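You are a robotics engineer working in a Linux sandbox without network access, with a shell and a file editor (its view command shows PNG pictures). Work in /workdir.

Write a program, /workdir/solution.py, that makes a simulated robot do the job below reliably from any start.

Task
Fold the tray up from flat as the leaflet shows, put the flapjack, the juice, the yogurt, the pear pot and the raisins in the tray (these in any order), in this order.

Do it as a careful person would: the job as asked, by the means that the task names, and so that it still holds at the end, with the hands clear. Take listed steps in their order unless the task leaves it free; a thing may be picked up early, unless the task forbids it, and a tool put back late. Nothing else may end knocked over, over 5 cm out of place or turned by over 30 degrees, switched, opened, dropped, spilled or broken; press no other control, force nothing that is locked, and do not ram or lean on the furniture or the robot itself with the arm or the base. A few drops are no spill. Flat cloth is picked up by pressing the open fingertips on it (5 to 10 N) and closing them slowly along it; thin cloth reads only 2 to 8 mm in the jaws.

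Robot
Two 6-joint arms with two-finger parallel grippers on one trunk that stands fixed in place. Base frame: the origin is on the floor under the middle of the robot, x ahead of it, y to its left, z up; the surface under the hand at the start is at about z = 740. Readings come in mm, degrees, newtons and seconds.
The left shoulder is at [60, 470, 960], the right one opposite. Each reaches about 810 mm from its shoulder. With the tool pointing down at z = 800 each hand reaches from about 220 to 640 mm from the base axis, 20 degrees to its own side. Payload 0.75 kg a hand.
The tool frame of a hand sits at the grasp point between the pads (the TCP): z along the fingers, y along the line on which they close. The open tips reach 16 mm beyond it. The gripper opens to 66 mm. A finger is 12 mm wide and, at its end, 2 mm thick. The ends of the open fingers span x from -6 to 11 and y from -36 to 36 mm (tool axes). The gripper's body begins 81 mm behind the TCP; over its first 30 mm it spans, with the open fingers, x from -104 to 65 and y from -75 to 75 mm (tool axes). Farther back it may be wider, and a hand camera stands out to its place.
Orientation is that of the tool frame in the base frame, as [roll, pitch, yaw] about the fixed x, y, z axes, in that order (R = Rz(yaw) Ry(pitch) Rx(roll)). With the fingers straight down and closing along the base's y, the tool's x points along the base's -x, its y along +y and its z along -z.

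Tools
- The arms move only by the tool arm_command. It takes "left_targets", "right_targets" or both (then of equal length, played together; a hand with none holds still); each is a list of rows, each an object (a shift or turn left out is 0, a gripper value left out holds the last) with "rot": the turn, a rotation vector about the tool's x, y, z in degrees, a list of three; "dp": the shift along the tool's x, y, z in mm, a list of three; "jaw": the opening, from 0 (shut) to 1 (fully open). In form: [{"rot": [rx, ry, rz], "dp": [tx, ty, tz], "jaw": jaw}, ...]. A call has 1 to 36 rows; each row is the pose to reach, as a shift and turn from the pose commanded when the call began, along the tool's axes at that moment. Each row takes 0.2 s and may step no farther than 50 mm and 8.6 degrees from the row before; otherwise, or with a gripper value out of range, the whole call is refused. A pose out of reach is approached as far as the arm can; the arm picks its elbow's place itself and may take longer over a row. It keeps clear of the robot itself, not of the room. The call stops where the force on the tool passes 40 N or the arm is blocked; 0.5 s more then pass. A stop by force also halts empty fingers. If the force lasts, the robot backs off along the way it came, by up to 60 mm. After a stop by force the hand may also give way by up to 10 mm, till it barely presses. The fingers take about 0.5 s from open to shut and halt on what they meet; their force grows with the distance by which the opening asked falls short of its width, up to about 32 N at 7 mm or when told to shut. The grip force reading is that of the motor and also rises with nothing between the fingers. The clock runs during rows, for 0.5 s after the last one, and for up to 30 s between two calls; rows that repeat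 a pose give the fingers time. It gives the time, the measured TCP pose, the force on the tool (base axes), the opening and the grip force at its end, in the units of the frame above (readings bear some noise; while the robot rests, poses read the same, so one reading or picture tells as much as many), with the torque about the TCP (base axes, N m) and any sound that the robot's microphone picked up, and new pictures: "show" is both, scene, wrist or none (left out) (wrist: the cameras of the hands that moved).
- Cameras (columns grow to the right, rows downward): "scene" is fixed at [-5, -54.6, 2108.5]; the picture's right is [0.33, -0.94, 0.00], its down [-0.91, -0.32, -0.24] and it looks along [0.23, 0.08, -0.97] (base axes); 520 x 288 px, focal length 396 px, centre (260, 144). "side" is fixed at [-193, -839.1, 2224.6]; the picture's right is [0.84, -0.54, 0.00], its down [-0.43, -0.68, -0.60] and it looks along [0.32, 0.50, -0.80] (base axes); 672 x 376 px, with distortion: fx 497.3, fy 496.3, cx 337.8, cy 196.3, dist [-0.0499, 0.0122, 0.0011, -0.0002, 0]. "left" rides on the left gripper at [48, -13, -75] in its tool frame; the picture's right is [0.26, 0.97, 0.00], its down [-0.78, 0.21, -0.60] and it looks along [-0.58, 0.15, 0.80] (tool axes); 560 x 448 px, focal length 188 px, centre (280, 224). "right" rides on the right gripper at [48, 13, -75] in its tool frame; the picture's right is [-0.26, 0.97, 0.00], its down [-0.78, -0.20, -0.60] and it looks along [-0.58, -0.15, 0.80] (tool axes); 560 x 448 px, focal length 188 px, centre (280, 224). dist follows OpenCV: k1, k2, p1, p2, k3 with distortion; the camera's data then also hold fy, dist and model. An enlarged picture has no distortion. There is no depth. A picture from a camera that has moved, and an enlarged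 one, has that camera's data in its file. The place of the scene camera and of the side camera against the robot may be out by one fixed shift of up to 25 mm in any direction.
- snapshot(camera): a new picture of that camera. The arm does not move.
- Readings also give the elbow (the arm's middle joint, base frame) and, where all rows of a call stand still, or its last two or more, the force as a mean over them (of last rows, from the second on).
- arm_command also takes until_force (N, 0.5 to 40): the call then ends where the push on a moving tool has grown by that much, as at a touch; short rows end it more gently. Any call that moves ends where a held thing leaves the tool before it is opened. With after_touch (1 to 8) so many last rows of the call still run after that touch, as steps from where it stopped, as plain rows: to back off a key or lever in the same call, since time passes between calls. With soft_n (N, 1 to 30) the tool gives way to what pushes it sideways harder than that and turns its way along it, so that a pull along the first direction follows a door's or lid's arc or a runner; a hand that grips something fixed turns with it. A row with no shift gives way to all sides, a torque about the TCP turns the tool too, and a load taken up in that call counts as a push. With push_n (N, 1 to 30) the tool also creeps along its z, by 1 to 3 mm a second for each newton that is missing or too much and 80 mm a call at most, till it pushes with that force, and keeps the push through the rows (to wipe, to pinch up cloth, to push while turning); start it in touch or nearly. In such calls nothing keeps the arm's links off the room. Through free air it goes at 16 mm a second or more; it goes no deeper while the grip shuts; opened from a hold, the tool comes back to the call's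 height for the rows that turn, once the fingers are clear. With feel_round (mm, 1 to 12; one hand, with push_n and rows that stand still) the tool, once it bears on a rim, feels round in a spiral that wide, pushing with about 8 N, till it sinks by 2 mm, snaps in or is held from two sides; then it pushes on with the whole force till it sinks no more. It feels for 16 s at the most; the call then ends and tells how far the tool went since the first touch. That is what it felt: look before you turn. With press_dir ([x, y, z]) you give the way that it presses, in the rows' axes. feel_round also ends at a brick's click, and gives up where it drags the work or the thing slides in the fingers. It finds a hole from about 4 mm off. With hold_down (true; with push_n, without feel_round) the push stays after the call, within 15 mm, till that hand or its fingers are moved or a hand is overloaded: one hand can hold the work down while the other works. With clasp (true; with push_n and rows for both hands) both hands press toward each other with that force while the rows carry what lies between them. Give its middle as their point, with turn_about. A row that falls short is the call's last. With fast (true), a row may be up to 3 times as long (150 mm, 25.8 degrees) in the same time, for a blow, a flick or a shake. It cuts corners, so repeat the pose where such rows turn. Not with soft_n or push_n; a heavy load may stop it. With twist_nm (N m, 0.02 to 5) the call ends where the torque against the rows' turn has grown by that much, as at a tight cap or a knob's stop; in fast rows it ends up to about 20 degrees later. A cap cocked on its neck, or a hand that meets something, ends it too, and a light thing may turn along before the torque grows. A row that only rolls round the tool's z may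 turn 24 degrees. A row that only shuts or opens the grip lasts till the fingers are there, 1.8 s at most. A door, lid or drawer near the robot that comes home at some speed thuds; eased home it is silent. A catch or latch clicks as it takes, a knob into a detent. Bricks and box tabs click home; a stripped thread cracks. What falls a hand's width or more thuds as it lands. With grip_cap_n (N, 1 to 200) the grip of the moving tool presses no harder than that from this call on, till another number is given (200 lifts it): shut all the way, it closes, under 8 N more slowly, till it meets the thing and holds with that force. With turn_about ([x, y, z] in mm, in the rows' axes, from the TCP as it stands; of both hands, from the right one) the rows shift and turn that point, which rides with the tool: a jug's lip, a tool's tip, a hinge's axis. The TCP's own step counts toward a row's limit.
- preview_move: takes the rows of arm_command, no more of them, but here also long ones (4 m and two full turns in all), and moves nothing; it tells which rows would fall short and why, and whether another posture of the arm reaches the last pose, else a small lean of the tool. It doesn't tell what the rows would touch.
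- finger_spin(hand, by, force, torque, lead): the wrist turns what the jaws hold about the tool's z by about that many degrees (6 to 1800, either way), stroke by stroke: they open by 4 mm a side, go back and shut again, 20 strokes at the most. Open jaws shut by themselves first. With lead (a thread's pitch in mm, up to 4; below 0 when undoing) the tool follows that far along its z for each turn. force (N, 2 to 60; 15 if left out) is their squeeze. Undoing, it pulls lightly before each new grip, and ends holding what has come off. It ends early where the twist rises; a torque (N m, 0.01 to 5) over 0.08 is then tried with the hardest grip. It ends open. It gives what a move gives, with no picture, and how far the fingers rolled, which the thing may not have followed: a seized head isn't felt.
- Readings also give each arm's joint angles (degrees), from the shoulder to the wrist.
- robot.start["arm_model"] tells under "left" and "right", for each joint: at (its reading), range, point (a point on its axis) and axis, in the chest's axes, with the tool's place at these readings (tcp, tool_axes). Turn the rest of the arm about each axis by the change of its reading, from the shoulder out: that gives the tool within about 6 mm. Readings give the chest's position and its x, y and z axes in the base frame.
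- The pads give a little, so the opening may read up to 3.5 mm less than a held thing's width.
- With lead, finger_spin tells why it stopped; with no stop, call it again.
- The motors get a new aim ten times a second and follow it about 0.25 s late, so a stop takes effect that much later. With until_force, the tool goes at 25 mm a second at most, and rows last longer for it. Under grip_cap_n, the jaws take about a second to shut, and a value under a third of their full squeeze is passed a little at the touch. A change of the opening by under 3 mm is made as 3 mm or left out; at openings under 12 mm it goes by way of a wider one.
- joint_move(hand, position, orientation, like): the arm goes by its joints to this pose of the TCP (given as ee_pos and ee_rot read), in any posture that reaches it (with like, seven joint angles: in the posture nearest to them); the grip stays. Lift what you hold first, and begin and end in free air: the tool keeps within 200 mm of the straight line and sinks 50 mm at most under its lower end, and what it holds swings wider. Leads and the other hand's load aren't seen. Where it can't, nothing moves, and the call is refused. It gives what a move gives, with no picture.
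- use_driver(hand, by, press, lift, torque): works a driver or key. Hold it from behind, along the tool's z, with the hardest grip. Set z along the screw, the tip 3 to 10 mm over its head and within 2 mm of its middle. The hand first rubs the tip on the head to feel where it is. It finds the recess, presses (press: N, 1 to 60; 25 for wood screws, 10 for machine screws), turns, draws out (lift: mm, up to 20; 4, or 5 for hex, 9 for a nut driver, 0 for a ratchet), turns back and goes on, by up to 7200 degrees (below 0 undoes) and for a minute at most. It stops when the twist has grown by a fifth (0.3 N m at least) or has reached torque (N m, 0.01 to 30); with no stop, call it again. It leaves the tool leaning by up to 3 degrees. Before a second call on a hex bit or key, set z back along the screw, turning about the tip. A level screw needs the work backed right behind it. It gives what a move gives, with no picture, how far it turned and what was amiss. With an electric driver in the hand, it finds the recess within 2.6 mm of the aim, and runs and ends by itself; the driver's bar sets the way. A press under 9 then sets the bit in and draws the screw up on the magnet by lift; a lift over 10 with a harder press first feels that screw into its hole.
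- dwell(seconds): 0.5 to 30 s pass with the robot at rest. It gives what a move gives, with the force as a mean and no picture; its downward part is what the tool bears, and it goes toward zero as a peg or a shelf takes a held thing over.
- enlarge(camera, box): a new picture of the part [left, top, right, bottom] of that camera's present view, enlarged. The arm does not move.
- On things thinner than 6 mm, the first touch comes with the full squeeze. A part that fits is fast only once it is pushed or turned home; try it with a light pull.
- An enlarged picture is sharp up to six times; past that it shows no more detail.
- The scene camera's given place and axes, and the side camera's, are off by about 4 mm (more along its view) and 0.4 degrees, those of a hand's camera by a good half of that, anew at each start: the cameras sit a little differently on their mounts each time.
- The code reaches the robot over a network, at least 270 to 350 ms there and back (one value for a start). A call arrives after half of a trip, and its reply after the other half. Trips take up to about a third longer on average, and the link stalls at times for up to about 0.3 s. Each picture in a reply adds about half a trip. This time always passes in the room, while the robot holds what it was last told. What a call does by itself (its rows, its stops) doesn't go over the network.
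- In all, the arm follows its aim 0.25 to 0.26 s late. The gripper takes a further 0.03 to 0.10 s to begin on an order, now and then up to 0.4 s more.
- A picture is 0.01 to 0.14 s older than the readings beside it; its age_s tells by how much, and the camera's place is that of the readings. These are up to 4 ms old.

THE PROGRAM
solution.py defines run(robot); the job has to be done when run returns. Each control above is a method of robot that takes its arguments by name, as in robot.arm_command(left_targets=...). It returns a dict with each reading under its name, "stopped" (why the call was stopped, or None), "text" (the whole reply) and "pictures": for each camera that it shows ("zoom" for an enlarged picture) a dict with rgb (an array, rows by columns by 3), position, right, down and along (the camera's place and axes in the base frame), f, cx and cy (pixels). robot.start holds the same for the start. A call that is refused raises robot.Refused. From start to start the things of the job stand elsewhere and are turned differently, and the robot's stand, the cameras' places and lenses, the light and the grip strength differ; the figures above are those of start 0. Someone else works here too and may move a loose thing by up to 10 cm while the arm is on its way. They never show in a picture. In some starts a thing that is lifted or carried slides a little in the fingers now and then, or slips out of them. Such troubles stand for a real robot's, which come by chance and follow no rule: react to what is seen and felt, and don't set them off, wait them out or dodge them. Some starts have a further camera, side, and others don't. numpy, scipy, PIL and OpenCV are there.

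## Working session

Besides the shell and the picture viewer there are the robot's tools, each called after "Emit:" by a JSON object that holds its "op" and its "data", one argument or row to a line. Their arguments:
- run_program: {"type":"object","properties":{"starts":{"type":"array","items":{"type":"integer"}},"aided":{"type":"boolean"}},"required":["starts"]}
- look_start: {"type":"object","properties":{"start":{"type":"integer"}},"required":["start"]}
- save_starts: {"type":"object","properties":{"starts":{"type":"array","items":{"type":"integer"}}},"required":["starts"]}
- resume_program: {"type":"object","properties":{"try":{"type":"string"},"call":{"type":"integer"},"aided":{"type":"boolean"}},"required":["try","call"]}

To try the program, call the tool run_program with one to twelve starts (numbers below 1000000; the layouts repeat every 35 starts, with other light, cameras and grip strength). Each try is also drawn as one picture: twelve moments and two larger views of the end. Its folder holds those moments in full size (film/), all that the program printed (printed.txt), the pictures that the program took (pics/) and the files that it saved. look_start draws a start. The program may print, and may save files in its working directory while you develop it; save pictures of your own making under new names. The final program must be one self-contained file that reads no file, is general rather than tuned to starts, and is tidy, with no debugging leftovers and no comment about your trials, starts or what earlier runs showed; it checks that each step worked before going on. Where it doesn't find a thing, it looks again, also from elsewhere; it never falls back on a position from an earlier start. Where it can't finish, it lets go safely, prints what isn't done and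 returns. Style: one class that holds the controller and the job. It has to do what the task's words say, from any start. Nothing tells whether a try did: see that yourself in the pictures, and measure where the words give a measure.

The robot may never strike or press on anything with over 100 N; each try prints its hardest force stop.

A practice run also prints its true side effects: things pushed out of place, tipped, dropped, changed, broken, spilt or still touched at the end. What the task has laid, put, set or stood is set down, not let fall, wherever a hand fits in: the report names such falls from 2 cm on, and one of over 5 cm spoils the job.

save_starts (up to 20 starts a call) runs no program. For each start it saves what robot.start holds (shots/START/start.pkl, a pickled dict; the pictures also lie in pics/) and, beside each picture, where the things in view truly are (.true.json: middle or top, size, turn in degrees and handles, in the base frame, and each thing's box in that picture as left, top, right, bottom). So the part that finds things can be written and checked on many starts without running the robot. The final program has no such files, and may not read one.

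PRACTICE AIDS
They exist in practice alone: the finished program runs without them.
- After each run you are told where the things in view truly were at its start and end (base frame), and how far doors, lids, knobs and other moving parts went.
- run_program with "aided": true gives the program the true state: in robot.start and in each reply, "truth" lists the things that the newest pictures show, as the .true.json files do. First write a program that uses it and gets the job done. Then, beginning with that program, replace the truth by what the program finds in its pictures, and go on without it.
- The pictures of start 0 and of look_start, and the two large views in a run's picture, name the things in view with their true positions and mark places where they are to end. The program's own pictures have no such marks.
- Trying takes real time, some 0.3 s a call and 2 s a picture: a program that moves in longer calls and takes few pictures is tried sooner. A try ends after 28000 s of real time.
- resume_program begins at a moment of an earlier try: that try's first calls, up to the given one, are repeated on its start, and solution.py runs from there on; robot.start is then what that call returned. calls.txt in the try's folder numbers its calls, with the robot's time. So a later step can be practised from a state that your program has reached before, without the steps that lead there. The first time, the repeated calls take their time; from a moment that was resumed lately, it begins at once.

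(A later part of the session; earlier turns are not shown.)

```bash
cd /workdir && ls -la . src dev && wc -l src/*.py && cat src/a_head.py
```

```text
.:
total 96
drwxr-xr-x  9 agent agent  4096 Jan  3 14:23 .
drwxr-xr-x 22 root  root   4096 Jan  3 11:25 ..
drwxr-xr-x  2 agent agent  4096 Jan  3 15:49 dev
-rw-r--r--  1 agent agent   856 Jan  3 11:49 geo.py
-rwxr-xr-x  1 agent agent   199 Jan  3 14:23 mk.sh
drwxr-xr-x  2 agent agent  4096 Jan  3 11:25 pics
drwxr-xr-x 49 agent agent  4096 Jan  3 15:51 runs
drwxr-xr-x 37 agent agent  4096 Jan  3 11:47 shots
-rw-r--r--  1 agent agent 45184 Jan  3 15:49 solution.py
drwxr-xr-x  2 agent agent  4096 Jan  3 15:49 src
drwxr-xr-x  3 agent agent  4096 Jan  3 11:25 start0
-rw-r--r--  1 agent agent   850 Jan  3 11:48 tools_truth.py
drwxr-xr-x  2 agent agent  4096 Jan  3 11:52 v

dev:
total 216
drwxr-xr-x 2 agent agent 4096 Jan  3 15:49 .
drwxr-xr-x 9 agent agent 4096 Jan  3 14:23 ..
-rw-r--r-- 1 agent agent 1967 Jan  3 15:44 col.py
-rw-r--r-- 1 agent agent  876 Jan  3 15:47 cview.py
-rw-r--r-- 1 agent agent 1134 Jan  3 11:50 e1.py
-rw-r--r-- 1 agent agent 1919 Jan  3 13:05 e10.py
-rw-r--r-- 1 agent agent 1479 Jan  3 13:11 e11.py
-rw-r--r-- 1 agent agent 1576 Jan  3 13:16 e12.py
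-rw-r--r-- 1 agent agent 2593 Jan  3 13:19 e13.py
-rw-r--r-- 1 agent agent 3082 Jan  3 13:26 e14.py
-rw-r--r-- 1 agent agent  854 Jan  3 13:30 e15.py
-rw-r--r-- 1 agent agent 1398 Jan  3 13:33 e16.py
-rw-r--r-- 1 agent agent 1915 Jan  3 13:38 e17.py
-rw-r--r-- 1 agent agent 1350 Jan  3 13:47 e18.py
-rw-r--r-- 1 agent agent 1426 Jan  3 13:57 e19.py
-rw-r--r-- 1 agent agent  980 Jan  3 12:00 e2.py
-rw-r--r-- 1 agent agent 1547 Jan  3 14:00 e20.py
-rw-r--r-- 1 agent agent 1523 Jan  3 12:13 e3.py
-rw-r--r-- 1 agent agent  900 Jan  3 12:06 e4.py
-rw-r--r-- 1 agent agent  931 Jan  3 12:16 e5.py
-rw-r--r-- 1 agent agent  898 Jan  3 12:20 e6.py
-rw-r--r-- 1 agent agent 1227 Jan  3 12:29 e7.py
-rw-r--r-- 1 agent agent 1205 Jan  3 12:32 e8.py
-rw-r--r-- 1 agent agent 1204 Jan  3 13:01 e9.py
-rw-r--r-- 1 agent agent  943 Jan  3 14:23 f1.py
-rw-r--r-- 1 agent agent  217 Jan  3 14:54 f2.py
-rw-r--r-- 1 agent agent  618 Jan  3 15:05 f3.py
-rw-r--r-- 1 agent agent  620 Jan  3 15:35 f4.py
-rw-r--r-- 1 agent agent  646 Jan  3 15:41 f5.py
-rw-r--r-- 1 agent agent 1464 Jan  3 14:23 fake.py
-rw-r--r-- 1 agent agent 1302 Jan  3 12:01 fview.py
-rw-r--r-- 1 agent agent  790 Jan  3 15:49 g1.py
-rw-r--r-- 1 agent agent 5550 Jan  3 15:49 hooks.py
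-rw-r--r-- 1 agent agent 1388 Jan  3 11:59 kin.py
-rw-r--r-- 1 agent agent 5455 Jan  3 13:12 lib0.py
-rw-r--r-- 1 agent agent 1909 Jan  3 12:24 lib1.py
-rw-r--r-- 1 agent agent 6036 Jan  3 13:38 lib2.py
-rw-r--r-- 1 agent agent  667 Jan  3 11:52 mont.py
-rw-r--r-- 1 agent agent  791 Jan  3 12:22 plot.py
-rw-r--r-- 1 agent agent 3417 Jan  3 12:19 pnp0.py
-rw-r--r-- 1 agent agent 1017 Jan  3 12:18 rect.py
-rw-r--r-- 1 agent agent  400 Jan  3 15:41 sweep.py
-rw-r--r-- 1 agent agent  518 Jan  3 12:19 t1.py
-rw-r--r-- 1 agent agent  947 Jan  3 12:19 t2.py
-rw-r--r-- 1 agent agent 1097 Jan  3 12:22 t3.py
-rw-r--r-- 1 agent agent 1208 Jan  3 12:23 t4.py
-rw-r--r-- 1 agent agent  862 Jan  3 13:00 t5.py
-rw-r--r-- 1 agent agent  540 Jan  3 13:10 t6.py
-rw-r--r-- 1 agent agent  416 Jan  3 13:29 t7.py
-rw-r--r-- 1 agent agent 1449 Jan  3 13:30 t8.py
-rw-r--r-- 1 agent agent  783 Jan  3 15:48 t9.py

src:
total 56
drwxr-xr-x 2 agent agent  4096 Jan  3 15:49 .
drwxr-xr-x 9 agent agent  4096 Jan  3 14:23 ..
-rw-r--r-- 1 agent agent  4491 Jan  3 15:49 a_head.py
-rw-r--r-- 1 agent agent 10023 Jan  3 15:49 b_shapes.py
-rw-r--r-- 1 agent agent  7891 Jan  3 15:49 c_motion.py
-rw-r--r-- 1 agent agent  7358 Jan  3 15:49 d_look.py
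-rw-r--r-- 1 agent agent  9081 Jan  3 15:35 e_fold.py
  135 src/a_head.py
  191 src/b_shapes.py
  155 src/c_motion.py
  125 src/d_look.py
  152 src/e_fold.py
  758 total
"""Folds the roll-end tray up from its flat blank and packs the five foods into it.

Lengths are in mm, angles in degrees, forces in N. The tray frame has its origin on the table
under the middle of the tray's floor, X along the tray to the robot's right and Y away from it.
"""
from types import SimpleNamespace

import cv2
import numpy as np
from scipy.ndimage import map_coordinates
from scipy.optimize import least_squares
from scipy.spatial.transform import Rotation

TABLE = 740.0
UP = np.array([0.0, 0.0, 1.0])
SIDE = {"right": 1, "left": -1}
OTHER = {"right": "left", "left": "right"}

# The blank: an ear's outline, and the end flap's panels with their length and half widths.
EAR = [(0, 2.7), (69, 2.7), (72.5, 6.5), (72.5, 35), (48, 47.2), (0, 51.3)]
FLAP = [("outer", 53.2, 77.8, 77.8), ("top", 6.7, 73.7, 73.7), ("inner", 51.4, 73.7, 71.0)]

# The foods: hue (middle, half range) and least tint against the table.
FOODS = {
    "flapjack": SimpleNamespace(hue=(108, 22), tint=0.36),
    "pear pot": SimpleNamespace(hue=(-120, 25), tint=0.25),
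    "raisins": SimpleNamespace(hue=(56, 12), tint=0.5),
    "yogurt": SimpleNamespace(hue=(26, 17), tint=0.38),
    "juice": SimpleNamespace(hue=(-55, 18), tint=0.72),
}
TABLE_CHROMA = np.array([-0.04, -0.22])

# The arms: joint ranges, stiffness (N m per degree), and the lag that friction and weight cause.
RANGE = np.array([[-175, 175], [-104, 70], [2, 178], [-175, 175], [-105, 126], [-175, 175]], float)
STIFFNESS = np.array([3.5, 4.6, 4.0, 0.7, 0.65, 0.6])
LAG = np.array([0.18, 1.03, 0.48, 0.15, 0.3, 0.15])
SAG = np.array([0.0, 1.0, 0.3, 0.0, 0.0, 0.0])
LEAST_TURN = np.array([0.08, 0.08, 0.1, 0.2, 0.2, 0.4])
OPENING = 66.0
TIPS = np.array([2.5, 0.0, 16.0])
SIGHT = np.array([-0.15, 0.0, 0.99])
SAFE_HEIGHT = 150


class Setback(Exception):
    """A step did not work out."""


def sin(a):
    return np.sin(np.radians(a))


def cos(a):
    return np.cos(np.radians(a))


def tan(a):
    return np.tan(np.radians(a))


def bearing(v):
    return float(np.degrees(np.arctan2(v[1], v[0])))


def wrap(a, period=360.0):
    return (a + period / 2) % period - period / 2


def unit(v):
    return np.asarray(v, float) / np.linalg.norm(v)


def turn(vector):
    return Rotation.from_rotvec(vector, degrees=True).as_matrix()


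def turn_vector(R):
    return Rotation.from_matrix(R).as_rotvec(degrees=True)


def about_y(a):
    return np.array([[cos(a), 0, sin(a)], [0, 1, 0], [-sin(a), 0, cos(a)]])


def about_z(a):
    return np.array([[cos(a), -sin(a), 0], [sin(a), cos(a), 0], [0, 0, 1]])


def axes(z, x):
    """The tool orientation with the fingers along z and the camera's side toward x."""
    z = unit(z)
    x = unit(np.asarray(x, float) - z * np.dot(x, z))
    return np.column_stack([x, np.cross(z, x), z])


def forward(hand, q):
    """TCP position and orientation at joint angles q."""
    s = SIDE[hand]
    R = about_z(s * q[0]) @ about_y(q[1])
    p = np.array([60.0, -470.0 * s, 960.0]) + R @ [59.6, 0, 300]
    R = R @ about_y(q[2])
    p = p + 300 * R[:, 2]
    R = R @ about_z(s * q[3]) @ about_y(q[4]) @ about_z(s * q[5])
    return p + 200 * R[:, 2], R


def inverse(hand, p, R):
    """Joint angles, elbow up, for a TCP pose; None where the arm is too short."""
    s = SIDE[hand]
    wrist = p - 200 * R[:, 2] - [60.0, -470.0 * s, 960.0]
    upper, lower, reach = np.hypot(59.6, 300), 300.0, np.linalg.norm(wrist)
    if not 60 < reach < upper + lower:
        return None
    q1 = bearing(wrist)
    slope = bearing((wrist[2], np.hypot(wrist[0], wrist[1])))
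    shoulder = np.degrees(np.arccos((upper**2 + reach**2 - lower**2) / (2 * upper * reach)))
    elbow = np.degrees(np.arccos((lower**2 + reach**2 - upper**2) / (2 * lower * reach)))
    q2 = slope - shoulder - bearing((300, 59.6))
    q3 = slope + elbow - q2
    M = (about_z(q1) @ about_y(q2 + q3)).T @ R
    q5 = np.degrees(np.arccos(np.clip(M[2, 2], -1, 1)))
    return np.array([s * q1, q2, q3, s * bearing(M[:, 2]), q5, s * bearing((-M[2, 0], M[2, 1]))])


def jacobian(hand, q):
    """TCP shift (m) and turn (rad) for one radian of each joint."""
    p, R = forward(hand, q)
    moved = [forward(hand, q + 0.01 * step) for step in np.eye(6)]
    return np.array([np.r_[(a - p) / 1000 / np.radians(0.01), turn_vector(A @ R.T) / 0.01] for a, A in moved]).T


def goal(tip=None, R=None, jaw=None, push=None):
    """A waypoint: place of the steered point, orientation, opening, force. None keeps the last."""
    return tip, R, jaw, push
```

```bash
cd /workdir && cat src/b_shapes.py
```

```text
# ---------------------------------------------------------------- shapes, as lists of convex parts


def slab(origin, u, v, corners):
    """A piece of card whose corners are given along the unit vectors u and v."""
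    face = origin + np.array(corners, float) @ [u, v]
    normal = 1.4 * np.cross(u, v)
    return np.vstack([face + normal, face - normal])


def tray_shape(folds):
    """The tray's panels for these crease angles; a crease that is not named lies flat."""
    X, Y, base = np.eye(3)[0], np.eye(3)[1], 1.4 * UP
    parts = [slab(base, X, Y, [(x, y) for x in (-113.2, 113.2) for y in (-76.5, 76.5)])]
    for s in (1, -1):
        a = folds.get(("wall", s), 0)
        foot, up, inward = base + 76.5 * s * Y, s * cos(a) * Y + sin(a) * UP, cos(a) * UP - s * sin(a) * Y
        parts.append(slab(foot, X, up, [(x, y) for x in (-110, 110) for y in (0, 53.3)]))
        for hand, e in SIDE.items():
            a = folds.get(("ear", hand, s), 0)
            parts.append(slab(foot + 110 * e * X, e * cos(a) * X + sin(a) * inward, up, EAR))
    for hand, e in SIDE.items():
        foot, a = base + 113.2 * e * X, 0
        for crease, length, near, far in FLAP:
            a += folds.get((crease, hand), 0)
            along = e * cos(a) * X + sin(a) * UP
            parts.append(slab(foot, along, Y, [(0, -near), (0, near), (length, far), (length, -far)]))
            foot = foot + length * along
    return parts


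def placed(parts, x, y, yaw):
    return [part @ about_z(yaw).T + [x, y, TABLE] for part in parts]


# ---------------------------------------------------------------- pictures


def colours(rgb, table):
    """Per-pixel masks of the table, the card and the foods, and the table's chroma in this picture."""
    log = np.log(cv2.GaussianBlur(rgb.astype(np.float32), (0, 0), 0.6) + 6)
    chroma, light = log[..., ::2] - log[..., 1:2], log.mean(2)
    lit = (light[::3, ::3] > 4.3) & (light[::3, ::3] < 5.35)
    samples, level = chroma[::3, ::3][lit], 4.95
    for radius in (0.12, 0.12, 0.1, 0.08, 0.06, 0.06):
        near = np.linalg.norm(samples - table, axis=1) < radius
        if near.sum() > 200:
            table, level = np.median(samples[near], axis=0), np.median(light[::3, ::3][lit][near])
    red, blue = np.moveaxis(chroma - table, 2, 0)
    tint, hue, light = np.hypot(red, blue), np.degrees(np.arctan2(blue, red)), light - level
    masks = {"table": np.clip((0.22 - tint) / 0.14, 0, 1) * (light > -0.8),
             "tray": (red > 0.13) & (hue < 0) & (hue > -60) & (light > -1.3),
             "white": (np.hypot(red - 0.12, blue - 0.17) < 0.16) & (light > -0.15)}
    for name, food in FOODS.items():
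        masks[name] = (np.abs(wrap(hue - food.hue[0])) < food.hue[1]) & (tint > food.tint)
    return {name: mask.astype(np.float32) for name, mask in masks.items()}, table


def camera_axes(picture):
    return np.column_stack([picture["right"], picture["down"], picture["along"]])


def project(view, points):
    """Pixel places of points, which must lie in front of the camera."""
    local = (points - view.position) @ view.axes
    return view.centre + view.f * local[..., :2] / np.maximum(local[..., 2:], 8)


def sample(image, pixels):
    return map_coordinates(image, [pixels[..., 1], pixels[..., 0]], order=1)


def fill(size, outlines):
    """The mask covered by the convex hulls of these pixel sets."""
    mask = np.zeros(size, np.uint8)
    for pixels in outlines:
        cv2.fillConvexPoly(mask, cv2.convexHull((np.clip(pixels, -2e4, 2e4) * 16).astype(np.int32)), 1, shift=4)
    return mask


def agreement(view, name, parts):
    """By how many pixels the thing's own colour outweighs the table's inside its silhouette."""
    evidence = view.masks[name] - view.masks["table"]
    return cv2.sumElems(cv2.bitwise_and(evidence, evidence, mask=fill(evidence.shape, [project(view, p) for p in parts])))[0]


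def search(view, name, shape, middle, radius, yaws, cell):
    """Slides a shape's silhouette over the table; gives its best pose and how well that matches (up to 1)."""
    def shadow(part):
        return view.position[:2] + (part - view.position)[:, :2] * ((view.position[2] - TABLE) / (view.position[2] - part[:, 2:]))
    shadows = [[(shadow(part) - middle) / cell for part in placed(shape, *middle, yaw)] for yaw in yaws]
    corners = np.vstack([np.vstack(parts) for parts in shadows])
    low, high, steps = np.floor(corners.min(0)) - 7, np.ceil(corners.max(0)) + 7, int(radius / cell)
    grid = np.stack(np.meshgrid(*(np.arange(a - steps, b + steps + 1) for a, b in zip(low, high))), -1) * cell + middle
    evidence = sample(view.masks[name] - view.masks["table"], project(view, np.dstack([grid, np.full(grid.shape[:2], TABLE)])))
    best = (-1, None)
    for yaw, parts in zip(yaws, shadows):
        inside = fill((high - low + 1).astype(int)[::-1], [part - low for part in parts])
        around = cv2.dilate(inside, np.ones((13, 13), np.uint8)) - inside
        template = (inside / inside.sum() - around / around.sum()).astype(np.float32) / 2
        _, score, _, at = cv2.minMaxLoc(cv2.matchTemplate(evidence, template, cv2.TM_CCORR))
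        if score > best[0]:
            best = (score, np.r_[middle + (np.array(at) - steps) * cell, yaw])
    return best[1], best[0]


def match_outline(view, name, parts, reach):
    """Pairs points of the silhouette with the nearest place where the thing's colour ends on the table."""
    pixels = [project(view, part) for part in parts]
    size = view.masks[name].shape
    first, second, share, normals, offset = [], [], [], [], 0
    for uv in pixels:
        hull = cv2.convexHull(uv.astype(np.float32), returnPoints=False)[:, 0]
        for a, b in zip(hull, np.roll(hull, -1)):
            side = uv[b] - uv[a]
            n = min(int(np.linalg.norm(side) / 4) + 1, 150)
            first += [offset + a] * n
            second += [offset + b] * n
            share += list((np.arange(n) + 0.5) / n)
            normals += [np.array([side[1], -side[0]]) / (np.linalg.norm(side) + 1e-9)] * n
        offset += len(uv)
    first, second, share, normals = np.array(first), np.array(second), np.array(share)[:, None], np.array(normals)
    vertices = np.vstack(parts)
    uv = project(view, vertices[first] * (1 - share) + vertices[second] * share)
    keep = (sample(view.open, uv) > 0.5) & (sample(fill(size, pixels), uv + 2 * normals) == 0)
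    along = np.arange(-reach - 4, reach + 4.1, 0.5)
    lines = uv[keep, None] + along[:, None] * normals[keep, None]
    inside, outside = sample(view.masks[name], lines), sample(view.masks["table"], lines)
    at = np.arange(8, len(along) - 8)
    step = outside[:, at + 2] - outside[:, at - 2]
    clean = np.minimum(np.maximum(inside[:, at - 4], inside[:, at - 8]), np.minimum(outside[:, at + 4], outside[:, at + 8]))
    score = (clean > 0.6) * step * np.exp(-(along[at] / reach) ** 2 / 2)
    best, found = at[score.argmax(1)], score.max(1) > 0.25
    window = np.take_along_axis(outside, best[:, None] + np.arange(-4, 5), 1)
    shift = along[best] + 2.25 - 0.5 * np.minimum(window / (window[:, -1:] + 1e-6), 1).sum(1)
    first, second, share, normals, uv = (a[keep][found] for a in (first, second, share, normals, uv))
    return SimpleNamespace(first=first, second=second, share=share, normals=normals,
                           pixels=uv + shift[found, None] * normals, sought=int(keep.sum()))


def misses(view, parts, pairs):
    """How far, in pixels, the silhouette's points lie outside the edges they are paired with."""
    vertices = np.vstack(parts)
    uv = project(view, vertices[pairs.first] * (1 - pairs.share) + vertices[pairs.second] * pairs.share)
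    return np.sum((uv - pairs.pixels) * pairs.normals, 1)


def adjust(scene, pairs, x, start, spread, tolerance):
    """The numbers near `start` for which the views and parts made by `scene` fit their pairs, and the misses."""
    def residuals(y):
        return np.concatenate([misses(*seen, paired) + y[-1] for seen, paired in zip(scene(y[:-1]), pairs)]
                              + [(y[:-1] - start) / spread, 3 * y[-1:]])
    result = least_squares(residuals, np.r_[x, 0], loss="cauchy", f_scale=tolerance, x_scale=np.r_[spread, 1], max_nfev=15)
    return result.x[:-1], np.abs(result.fun[:-len(result.x)])


def fit(name, scene, start, spread, reaches):
    """Pairs and adjusts in turn; gives the numbers, the pairs and the share of the visible outline that matches."""
    x = start
    for reach in reaches:
        pairs = [match_outline(view, name, parts, reach) for view, parts in scene(x)]
        x, errors = adjust(scene, pairs, x, start, spread, max(0.7, reach / 5))
    return x, pairs, np.sum(errors < 1.5) / max(sum(paired.sought for paired in pairs), 20)


def moved_camera(view, position, axes):
    return SimpleNamespace(**{**vars(view), "position": position, "axes": axes})


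def box(low, high):
    return np.array([[x, y, z] for x in (low[0], high[0]) for y in (low[1], high[1]) for z in (low[2], high[2])], float)


def finger(side, opening):
    """The corners of one finger in the tool frame."""
    return np.array([[2.5 + x * half, side * (opening / 2 + y * thick), z] for x in (-1, 1) for y in (0, 1)
                     for z, half, thick in ((16, 6, 2), (-36, 21, 25), (-62, 22, 32))])


def hand_points(hand, opening):
    """Points over the surface of the gripper, in the tool frame."""
    blocks = [box((-20, -76, -100), (20, 76, -75)), box((-25, -30, -200), (25, 30, -100)),
              box((-104, -22, -150), (-60, 22, -105)), box((40, 0, -100), (65, 26 * SIDE[hand], -72))]
    points = [part[i] + u * (part[j] - part[i]) for part in blocks for i in range(8) for j in range(i)
              if i ^ j in (1, 2, 4) for u in np.linspace(0, 1, 2 + int(np.linalg.norm(part[j] - part[i]) / 20))]
    for side in (1, -1):
        for edge in finger(side, opening).reshape(4, 3, 3):
            points += [edge[0] + u * (edge[1] - edge[0]) for u in np.linspace(0, 1, 8)] + [edge[2]]
    return np.unique(points, axis=0)
```

```bash
cd /workdir && cat src/c_motion.py src/d_look.py
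```

```text
class TrayPacker:
    def __init__(self, robot):
        self.robot = robot
        self.reply = robot.start
        self.arms = {}
        for hand in SIDE:
            picture, (p, R) = robot.start["pictures"][hand], self.read_pose(hand)
            self.arms[hand] = SimpleNamespace(
                offsets=np.zeros(6), mount_error=np.zeros(6), bias=-SAG, point=TIPS, jaw=self.reply[hand + "_grip_width"],
                mount=R.T @ (picture["position"] - p), mount_axes=R.T @ camera_axes(picture))
            self.resync(hand)
        self.chroma = {}
        self.heard = ""
        self.tray = None
        self.setup()

    # ---------------------------------------------------------------- moving the arms

    def read_pose(self, hand):
        return (np.array(self.reply[hand + "_ee_pos"], float),
                Rotation.from_euler("xyz", self.reply[hand + "_ee_rot"], degrees=True).as_matrix())

    def read_joints(self, hand):
        q = inverse(hand, *self.read_pose(hand))
        return np.delete(self.reply[hand + "_joint angles"], 2) if q is None else q

    def true_pose(self, hand):
        return forward(hand, self.read_joints(hand) + self.arms[hand].offsets)

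    def tip(self, hand):
        """Where the steered point of the hand is."""
        p, R = self.true_pose(hand)
        return p + R @ self.arms[hand].point

    def resync(self, hand, commanded=None):
        arm = self.arms[hand]
        arm.commanded = commanded or self.read_pose(hand)
        arm.aim = self.true_pose(hand)
        arm.joints = self.read_joints(hand)
        arm.heading = np.zeros(6)
        arm.push = np.zeros(3)

    def solve(self, hand, p, R, margin=2.0):
        """The joint readings at which the TCP truly has this pose; None where out of range."""
        q = inverse(hand, p, R)
        if q is None:
            return None
        q = q - self.arms[hand].offsets
        return q if np.all(q > RANGE[:, 0] + margin) and np.all(q < RANGE[:, 1] - margin) else None

    def jump(self, hand, tip, R):
        """Joint move through free air, which also settles what pose is commanded."""
        q = self.solve(hand, tip - R @ TIPS, R)
        if q is None:
            raise Setback(f"the {hand} hand cannot reach {np.round(tip)}")
        p, R = forward(hand, q)
        self.reply = self.robot.joint_move(
            hand=hand, position=p.tolist(), like=np.insert(q, 2, 0.0).tolist(),
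            orientation=Rotation.from_matrix(R).as_euler("xyz", degrees=True).tolist())
        self.resync(hand, None if self.reply["stopped"] else (p, R))
        if self.reply["stopped"]:
            raise Setback(f"the {hand} arm was stopped: {self.reply['stopped']}")

    def trace(self, hand, goals, step, angle):
        """Cuts the way through the goals into rows of TCP pose, opening and force."""
        arm = self.arms[hand]
        now = (arm.aim[0] + arm.aim[1] @ arm.point, arm.aim[1], arm.jaw, arm.push)
        rows = []
        for wanted in goals:
            then = [old if new is None else np.asarray(new, float) for old, new in zip(now, wanted)]
            spin = turn_vector(then[1] @ now[1].T)
            n = int(np.ceil(max(np.linalg.norm(then[0] - now[0]) / step, np.linalg.norm(spin) / angle,
                                np.linalg.norm(then[3] - now[3]) / 5, 1) - 1e-6))
            for u in np.arange(1, n + 1) / n:
                tip, jaw, push = (now[i] + u * (then[i] - now[i]) for i in (0, 2, 3))
                R = turn(u * spin) @ now[1]
                rows.append((tip - R @ arm.point, R, float(jaw), push))
            now = then
        return rows

    def lead(self, hand, rows, free):
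        """The poses to command so that the soft, sticky joints follow the rows with their force."""
        arm = self.arms[hand]
        joints, heading = self.read_joints(hand) if free else arm.joints, arm.heading
        commands = []
        for p, R, jaw, push in rows:
            q = self.solve(hand, p, R)
            if q is None:
                raise Setback(f"the {hand} hand cannot reach {np.round(p)}")
            if push.any():
                q = q + jacobian(hand, q).T @ np.r_[push, np.cross(R @ arm.point, push) / 1000] / STIFFNESS
            change = q - joints
            turning = (change * heading > 0) | (np.abs(change) > LEAST_TURN)
            heading, joints = np.where(turning, np.sign(change), heading), np.where(turning, q, joints)
            commands.append((*forward(hand, joints + arm.bias + LAG * heading), jaw))
        return commands, joints, heading

    def send(self, commands, **options):
        """Plays the commanded poses of one or both hands in rows and calls of the allowed size."""
        last = {hand: (*self.arms[hand].commanded, self.arms[hand].jaw) for hand in commands}
        rows = []
        for i in range(max(map(len, commands.values()))):
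            ahead = {hand: poses[min(i, len(poses) - 1)] for hand, poses in commands.items()}
            spins = {hand: turn_vector(ahead[hand][1] @ last[hand][1].T) for hand in ahead}
            n = int(np.ceil(max(max(np.linalg.norm(ahead[hand][0] - last[hand][0]) / 48,
                                    np.linalg.norm(spins[hand]) / 8.4, 1) for hand in ahead)))
            for u in np.arange(1, n + 1) / n:
                rows.append({hand: (p + u * (ahead[hand][0] - p), turn(u * spins[hand]) @ R,
                                    jaw + u * (ahead[hand][2] - jaw)) for hand, (p, R, jaw) in last.items()})
            last = ahead
        for first in range(0, len(rows), 36):
            batch, targets = rows[first:first + 36], {}
            for hand in commands:
                p0, R0 = self.arms[hand].commanded
                targets[hand + "_targets"] = [
                    {"dp": (R0.T @ (p - p0)).tolist(), "rot": turn_vector(R0.T @ R).tolist(),
                     "jaw": float(np.clip(jaw / OPENING, 0, 1))} for p, R, jaw in (row[hand] for row in batch)]
            self.reply = self.robot.arm_command(**targets, **options)
            self.heard += self.reply["text"]
            for hand in commands:
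                self.arms[hand].commanded, self.arms[hand].jaw = batch[-1][hand][:2], batch[-1][hand][2]
            if self.reply["stopped"] or "out of reach" in self.reply["text"]:
                return False
        return True

    def move_together(self, goals, free=False, step=30.0, angle=6.0, **options):
        """Moves hands through their goals. In free air the miss at the end trims later moves."""
        rows = {hand: self.trace(hand, way, step, angle) for hand, way in goals.items()}
        plans = {hand: self.lead(hand, rows[hand], free) for hand in rows}
        if not self.send({hand: plan[0] for hand, plan in plans.items()}, **options):
            for hand in SIDE if self.reply["stopped"] else rows:
                self.resync(hand)
            raise Setback(f"a move ended early: {self.reply['stopped'] or 'out of reach'}")
        for hand, (_, joints, heading) in plans.items():
            arm = self.arms[hand]
            arm.aim, arm.push, arm.joints, arm.heading = rows[hand][-1][:2], rows[hand][-1][3], joints, heading
            if free:
                arm.joints = self.read_joints(hand)
                arm.bias = arm.bias + 0.5 * np.clip(joints - arm.joints, -1, 1) * (heading != 0)

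    def move(self, hand, *goals, **options):
        self.move_together({hand: goals}, **options)

    def steer(self, hand, R=None, toward=None, opening=OPENING):
        """Makes goals refer to the fingertip on the side `toward`, else to the point between the tips."""
        self.arms[hand].point = TIPS if R is None else TIPS + [0, np.sign(R[:, 1] @ toward) * opening / 2, 0]

    def aimed(self, hand):
        arm = self.arms[hand]
        return arm.aim[0] + arm.aim[1] @ arm.point

    def wait(self, seconds):
        self.reply = self.robot.dwell(seconds=seconds)


    # ---------------------------------------------------------------- looking

    def look(self, camera):
        """A new view: the camera's place and what each pixel shows, the hand's own fingers left out."""
        picture = self.robot.snapshot(camera=camera)["pictures"][camera]
        masks, self.chroma[camera] = colours(picture["rgb"], self.chroma.get(camera, TABLE_CHROMA))
        view = SimpleNamespace(camera=camera, position=np.array(picture["position"]), axes=camera_axes(picture), masks=masks,
                               f=picture["f"], centre=np.array([picture["cx"], picture["cy"]]) - 0.5,
                               open=np.ones_like(masks["table"]))
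        if camera not in SIDE:
            return view
        arm = self.arms[camera]
        own = moved_camera(view, arm.mount, arm.mount_axes)
        fingers = fill(view.open.shape, [project(own, finger(side, arm.jaw)) for side in (1, -1)])
        fingers[int(view.centre[1] + 0.65 * view.f):] = 1
        view.open -= cv2.dilate(fingers, np.ones((17, 17), np.uint8))
        view.masks = {name: mask * view.open for name, mask in masks.items()}
        R = view.axes @ arm.mount_axes.T
        joints = inverse(camera, view.position - R @ arm.mount, R)
        view.joints = self.read_joints(camera) if joints is None else joints
        return self.corrected(view, arm.offsets, arm.mount_error)

    def corrected(self, view, offsets, mount_error):
        arm = self.arms[view.camera]
        p, R = forward(view.camera, view.joints + offsets)
        return moved_camera(view, p + R @ (arm.mount + mount_error[:3]), R @ turn(mount_error[3:]) @ arm.mount_axes)

    def viewpoints(self, hand, target, distances):
        """Safe, reachable poses (tip, orientation, joints, lean) that put the target in clear view."""
        arm, body, found = self.arms[hand], hand_points(hand, OPENING)[::3], []
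        for lean, heading in [(0, 0)] + [(lean, heading) for lean in (15, 30, 45) for heading in range(0, 360, 45)]:
            for roll in range(0, 360, 30):
                R = axes([tan(lean) * cos(heading), tan(lean) * sin(heading), -1], [cos(roll), sin(roll), 0])
                for distance in distances:
                    p = target - R @ (arm.mount + distance * SIGHT)
                    q, points = self.solve(hand, p, R, margin=10), p + body @ R.T
                    if (q is not None and q[4] > 15 and points[:, 2].min() > TABLE + SAFE_HEIGHT
                            and 150 < points[:, 0].min() and points[:, 0].max() < 620):
                        found.append(SimpleNamespace(tip=p + R @ TIPS, R=R, joints=q, lean=lean))
        return found

    def look_at(self, hand, target, distance, variant=0):
        """Takes a steep view of the target from a handy pose; each variant is from another side."""
        poses = self.viewpoints(hand, target, (distance, distance + 60))
        if not poses:
            raise Setback(f"the {hand} hand cannot look at {np.round(target)}")
        now = self.read_joints(hand)
        poses.sort(key=lambda pose: pose.lean + 0.15 * np.abs(pose.joints - now).max() + 0.05 * pose.tip[2]
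                   + 40 * min(variant, 1) * (pose.R[:, 0] @ self.true_pose(hand)[1][:, 0]))
        self.jump(hand, poses[0].tip, poses[0].R)
        return self.look(hand)

    def rest(self, hand):
        """Takes the open hand up and to its own side, out of the other's way."""
        self.steer(hand)
        tip = self.tip(hand)
        if tip[2] < TABLE + SAFE_HEIGHT or self.arms[hand].jaw < OPENING - 1:
            self.move(hand, goal(np.r_[tip[:2], max(tip[2], TABLE + SAFE_HEIGHT + 10)]), goal(jaw=OPENING))
        self.jump(hand, np.array([340, -440 * SIDE[hand], TABLE + 250]), axes(-UP, [-1, 0, 0]))

    def spot_blank(self):
        """The rough pose of the flat blank, from the fixed camera or else from a hand's."""
        middle = np.array([400.0, -50.0])
        for camera in ("scene", "right", "left"):
            view = self.look(camera) if camera == "scene" else self.look_at(camera, np.r_[middle, TABLE], 420)
            pose, score = search(view, "tray", tray_shape({}), middle, 330, range(-180, 0, 4), 6)
            if camera in SIDE:
                self.rest(camera)
            if score > 0.3:
                return pose
        raise Setback("the flat tray is not in sight")

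    def calibration_views(self, hand, pose):
        """Views of the blank from postures that differ as much as can be, each with its outline paired."""
        blank, target = tray_shape({}), np.r_[pose[:2], TABLE]
        poses = self.viewpoints(hand, target, (280, 350))
        joints = np.array([option.joints * [2, 2, 2, 1, 2, 0.7] for option in poses])
        chosen = [int(np.argmin([option.lean for option in poses]))]
        while len(chosen) < 8:
            chosen.append(int(np.linalg.norm(joints[:, None] - joints[chosen], axis=2).min(1).argmax()))
        views = []
        for i in sorted(chosen, key=lambda i: joints[i, 5]):
            self.jump(hand, poses[i].tip, poses[i].R)
            view = self.look(hand)
            seen, _ = search(view, "tray", blank, pose[:2], 130, pose[2] + np.arange(-21, 22, 3), 5)
            parts = placed(blank, *seen)
            _, pairs, quality = fit(
                "tray", lambda x: [(moved_camera(view, view.position + x[:3], turn(x[3:]) @ view.axes), parts)],
                np.zeros(6), np.repeat([20, 4], 3), (22, 14, 8, 4, 3))
            self.note_view(view, seen, quality, pairs[0])
            if quality > 0.4 and len(pairs[0].share) > 60:
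                views.append((view, pairs[0]))
        self.rest(hand)
        return views

    def calibrate(self):
        """Finds the joints' and cameras' errors, and the blank's pose, from both hands' views of the blank."""
        blank = tray_shape({})
        spread = np.r_[np.tile([1.5, 1.5, 1.5, 3, 3, 3, 2.5, 2.5, 2.5, 0.25, 0.25, 0.25], 2) / 3, 50, 50, 10]
        for _ in range(3):
            pose = self.spot_blank()
            seen = [entry for hand in SIDE for entry in self.calibration_views(hand, pose)]
            if any(sum(view.camera == hand for view, _ in seen) < 5 for hand in SIDE):
                continue

            def scene(x):
                parts, errors = placed(blank, *x[24:]), dict(zip(SIDE, x[:24].reshape(2, 2, 6)))
                return [(self.corrected(view, *errors[view.camera]), parts) for view, _ in seen]
            x = start = np.r_[np.zeros(24), pose]
            for tolerance in (30, 5, 1):
                x, errors = adjust(scene, [pairs for _, pairs in seen], x, start, spread, tolerance)
            print("calibration", np.round(x, 2).tolist(), np.percentile(errors, [50, 80, 95]))
            if np.percentile(errors, 80) < 2.5:
                for hand, (offsets, mount_error) in zip(SIDE, x[:24].reshape(2, 2, 6)):
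                    arm = self.arms[hand]
                    arm.offsets, arm.mount_error = offsets, mount_error
                    self.resync(hand, arm.commanded)
                self.tray = SimpleNamespace(folds={})
                self.set_tray(x[24:])
                return [view for view, _ in scene(x)]
        raise Setback("the hands' views of the flat tray do not agree")

    def set_tray(self, pose):
        self.tray.centre, self.tray.yaw = np.r_[pose[:2], TABLE], wrap(pose[2] + 90, 180) - 90
```

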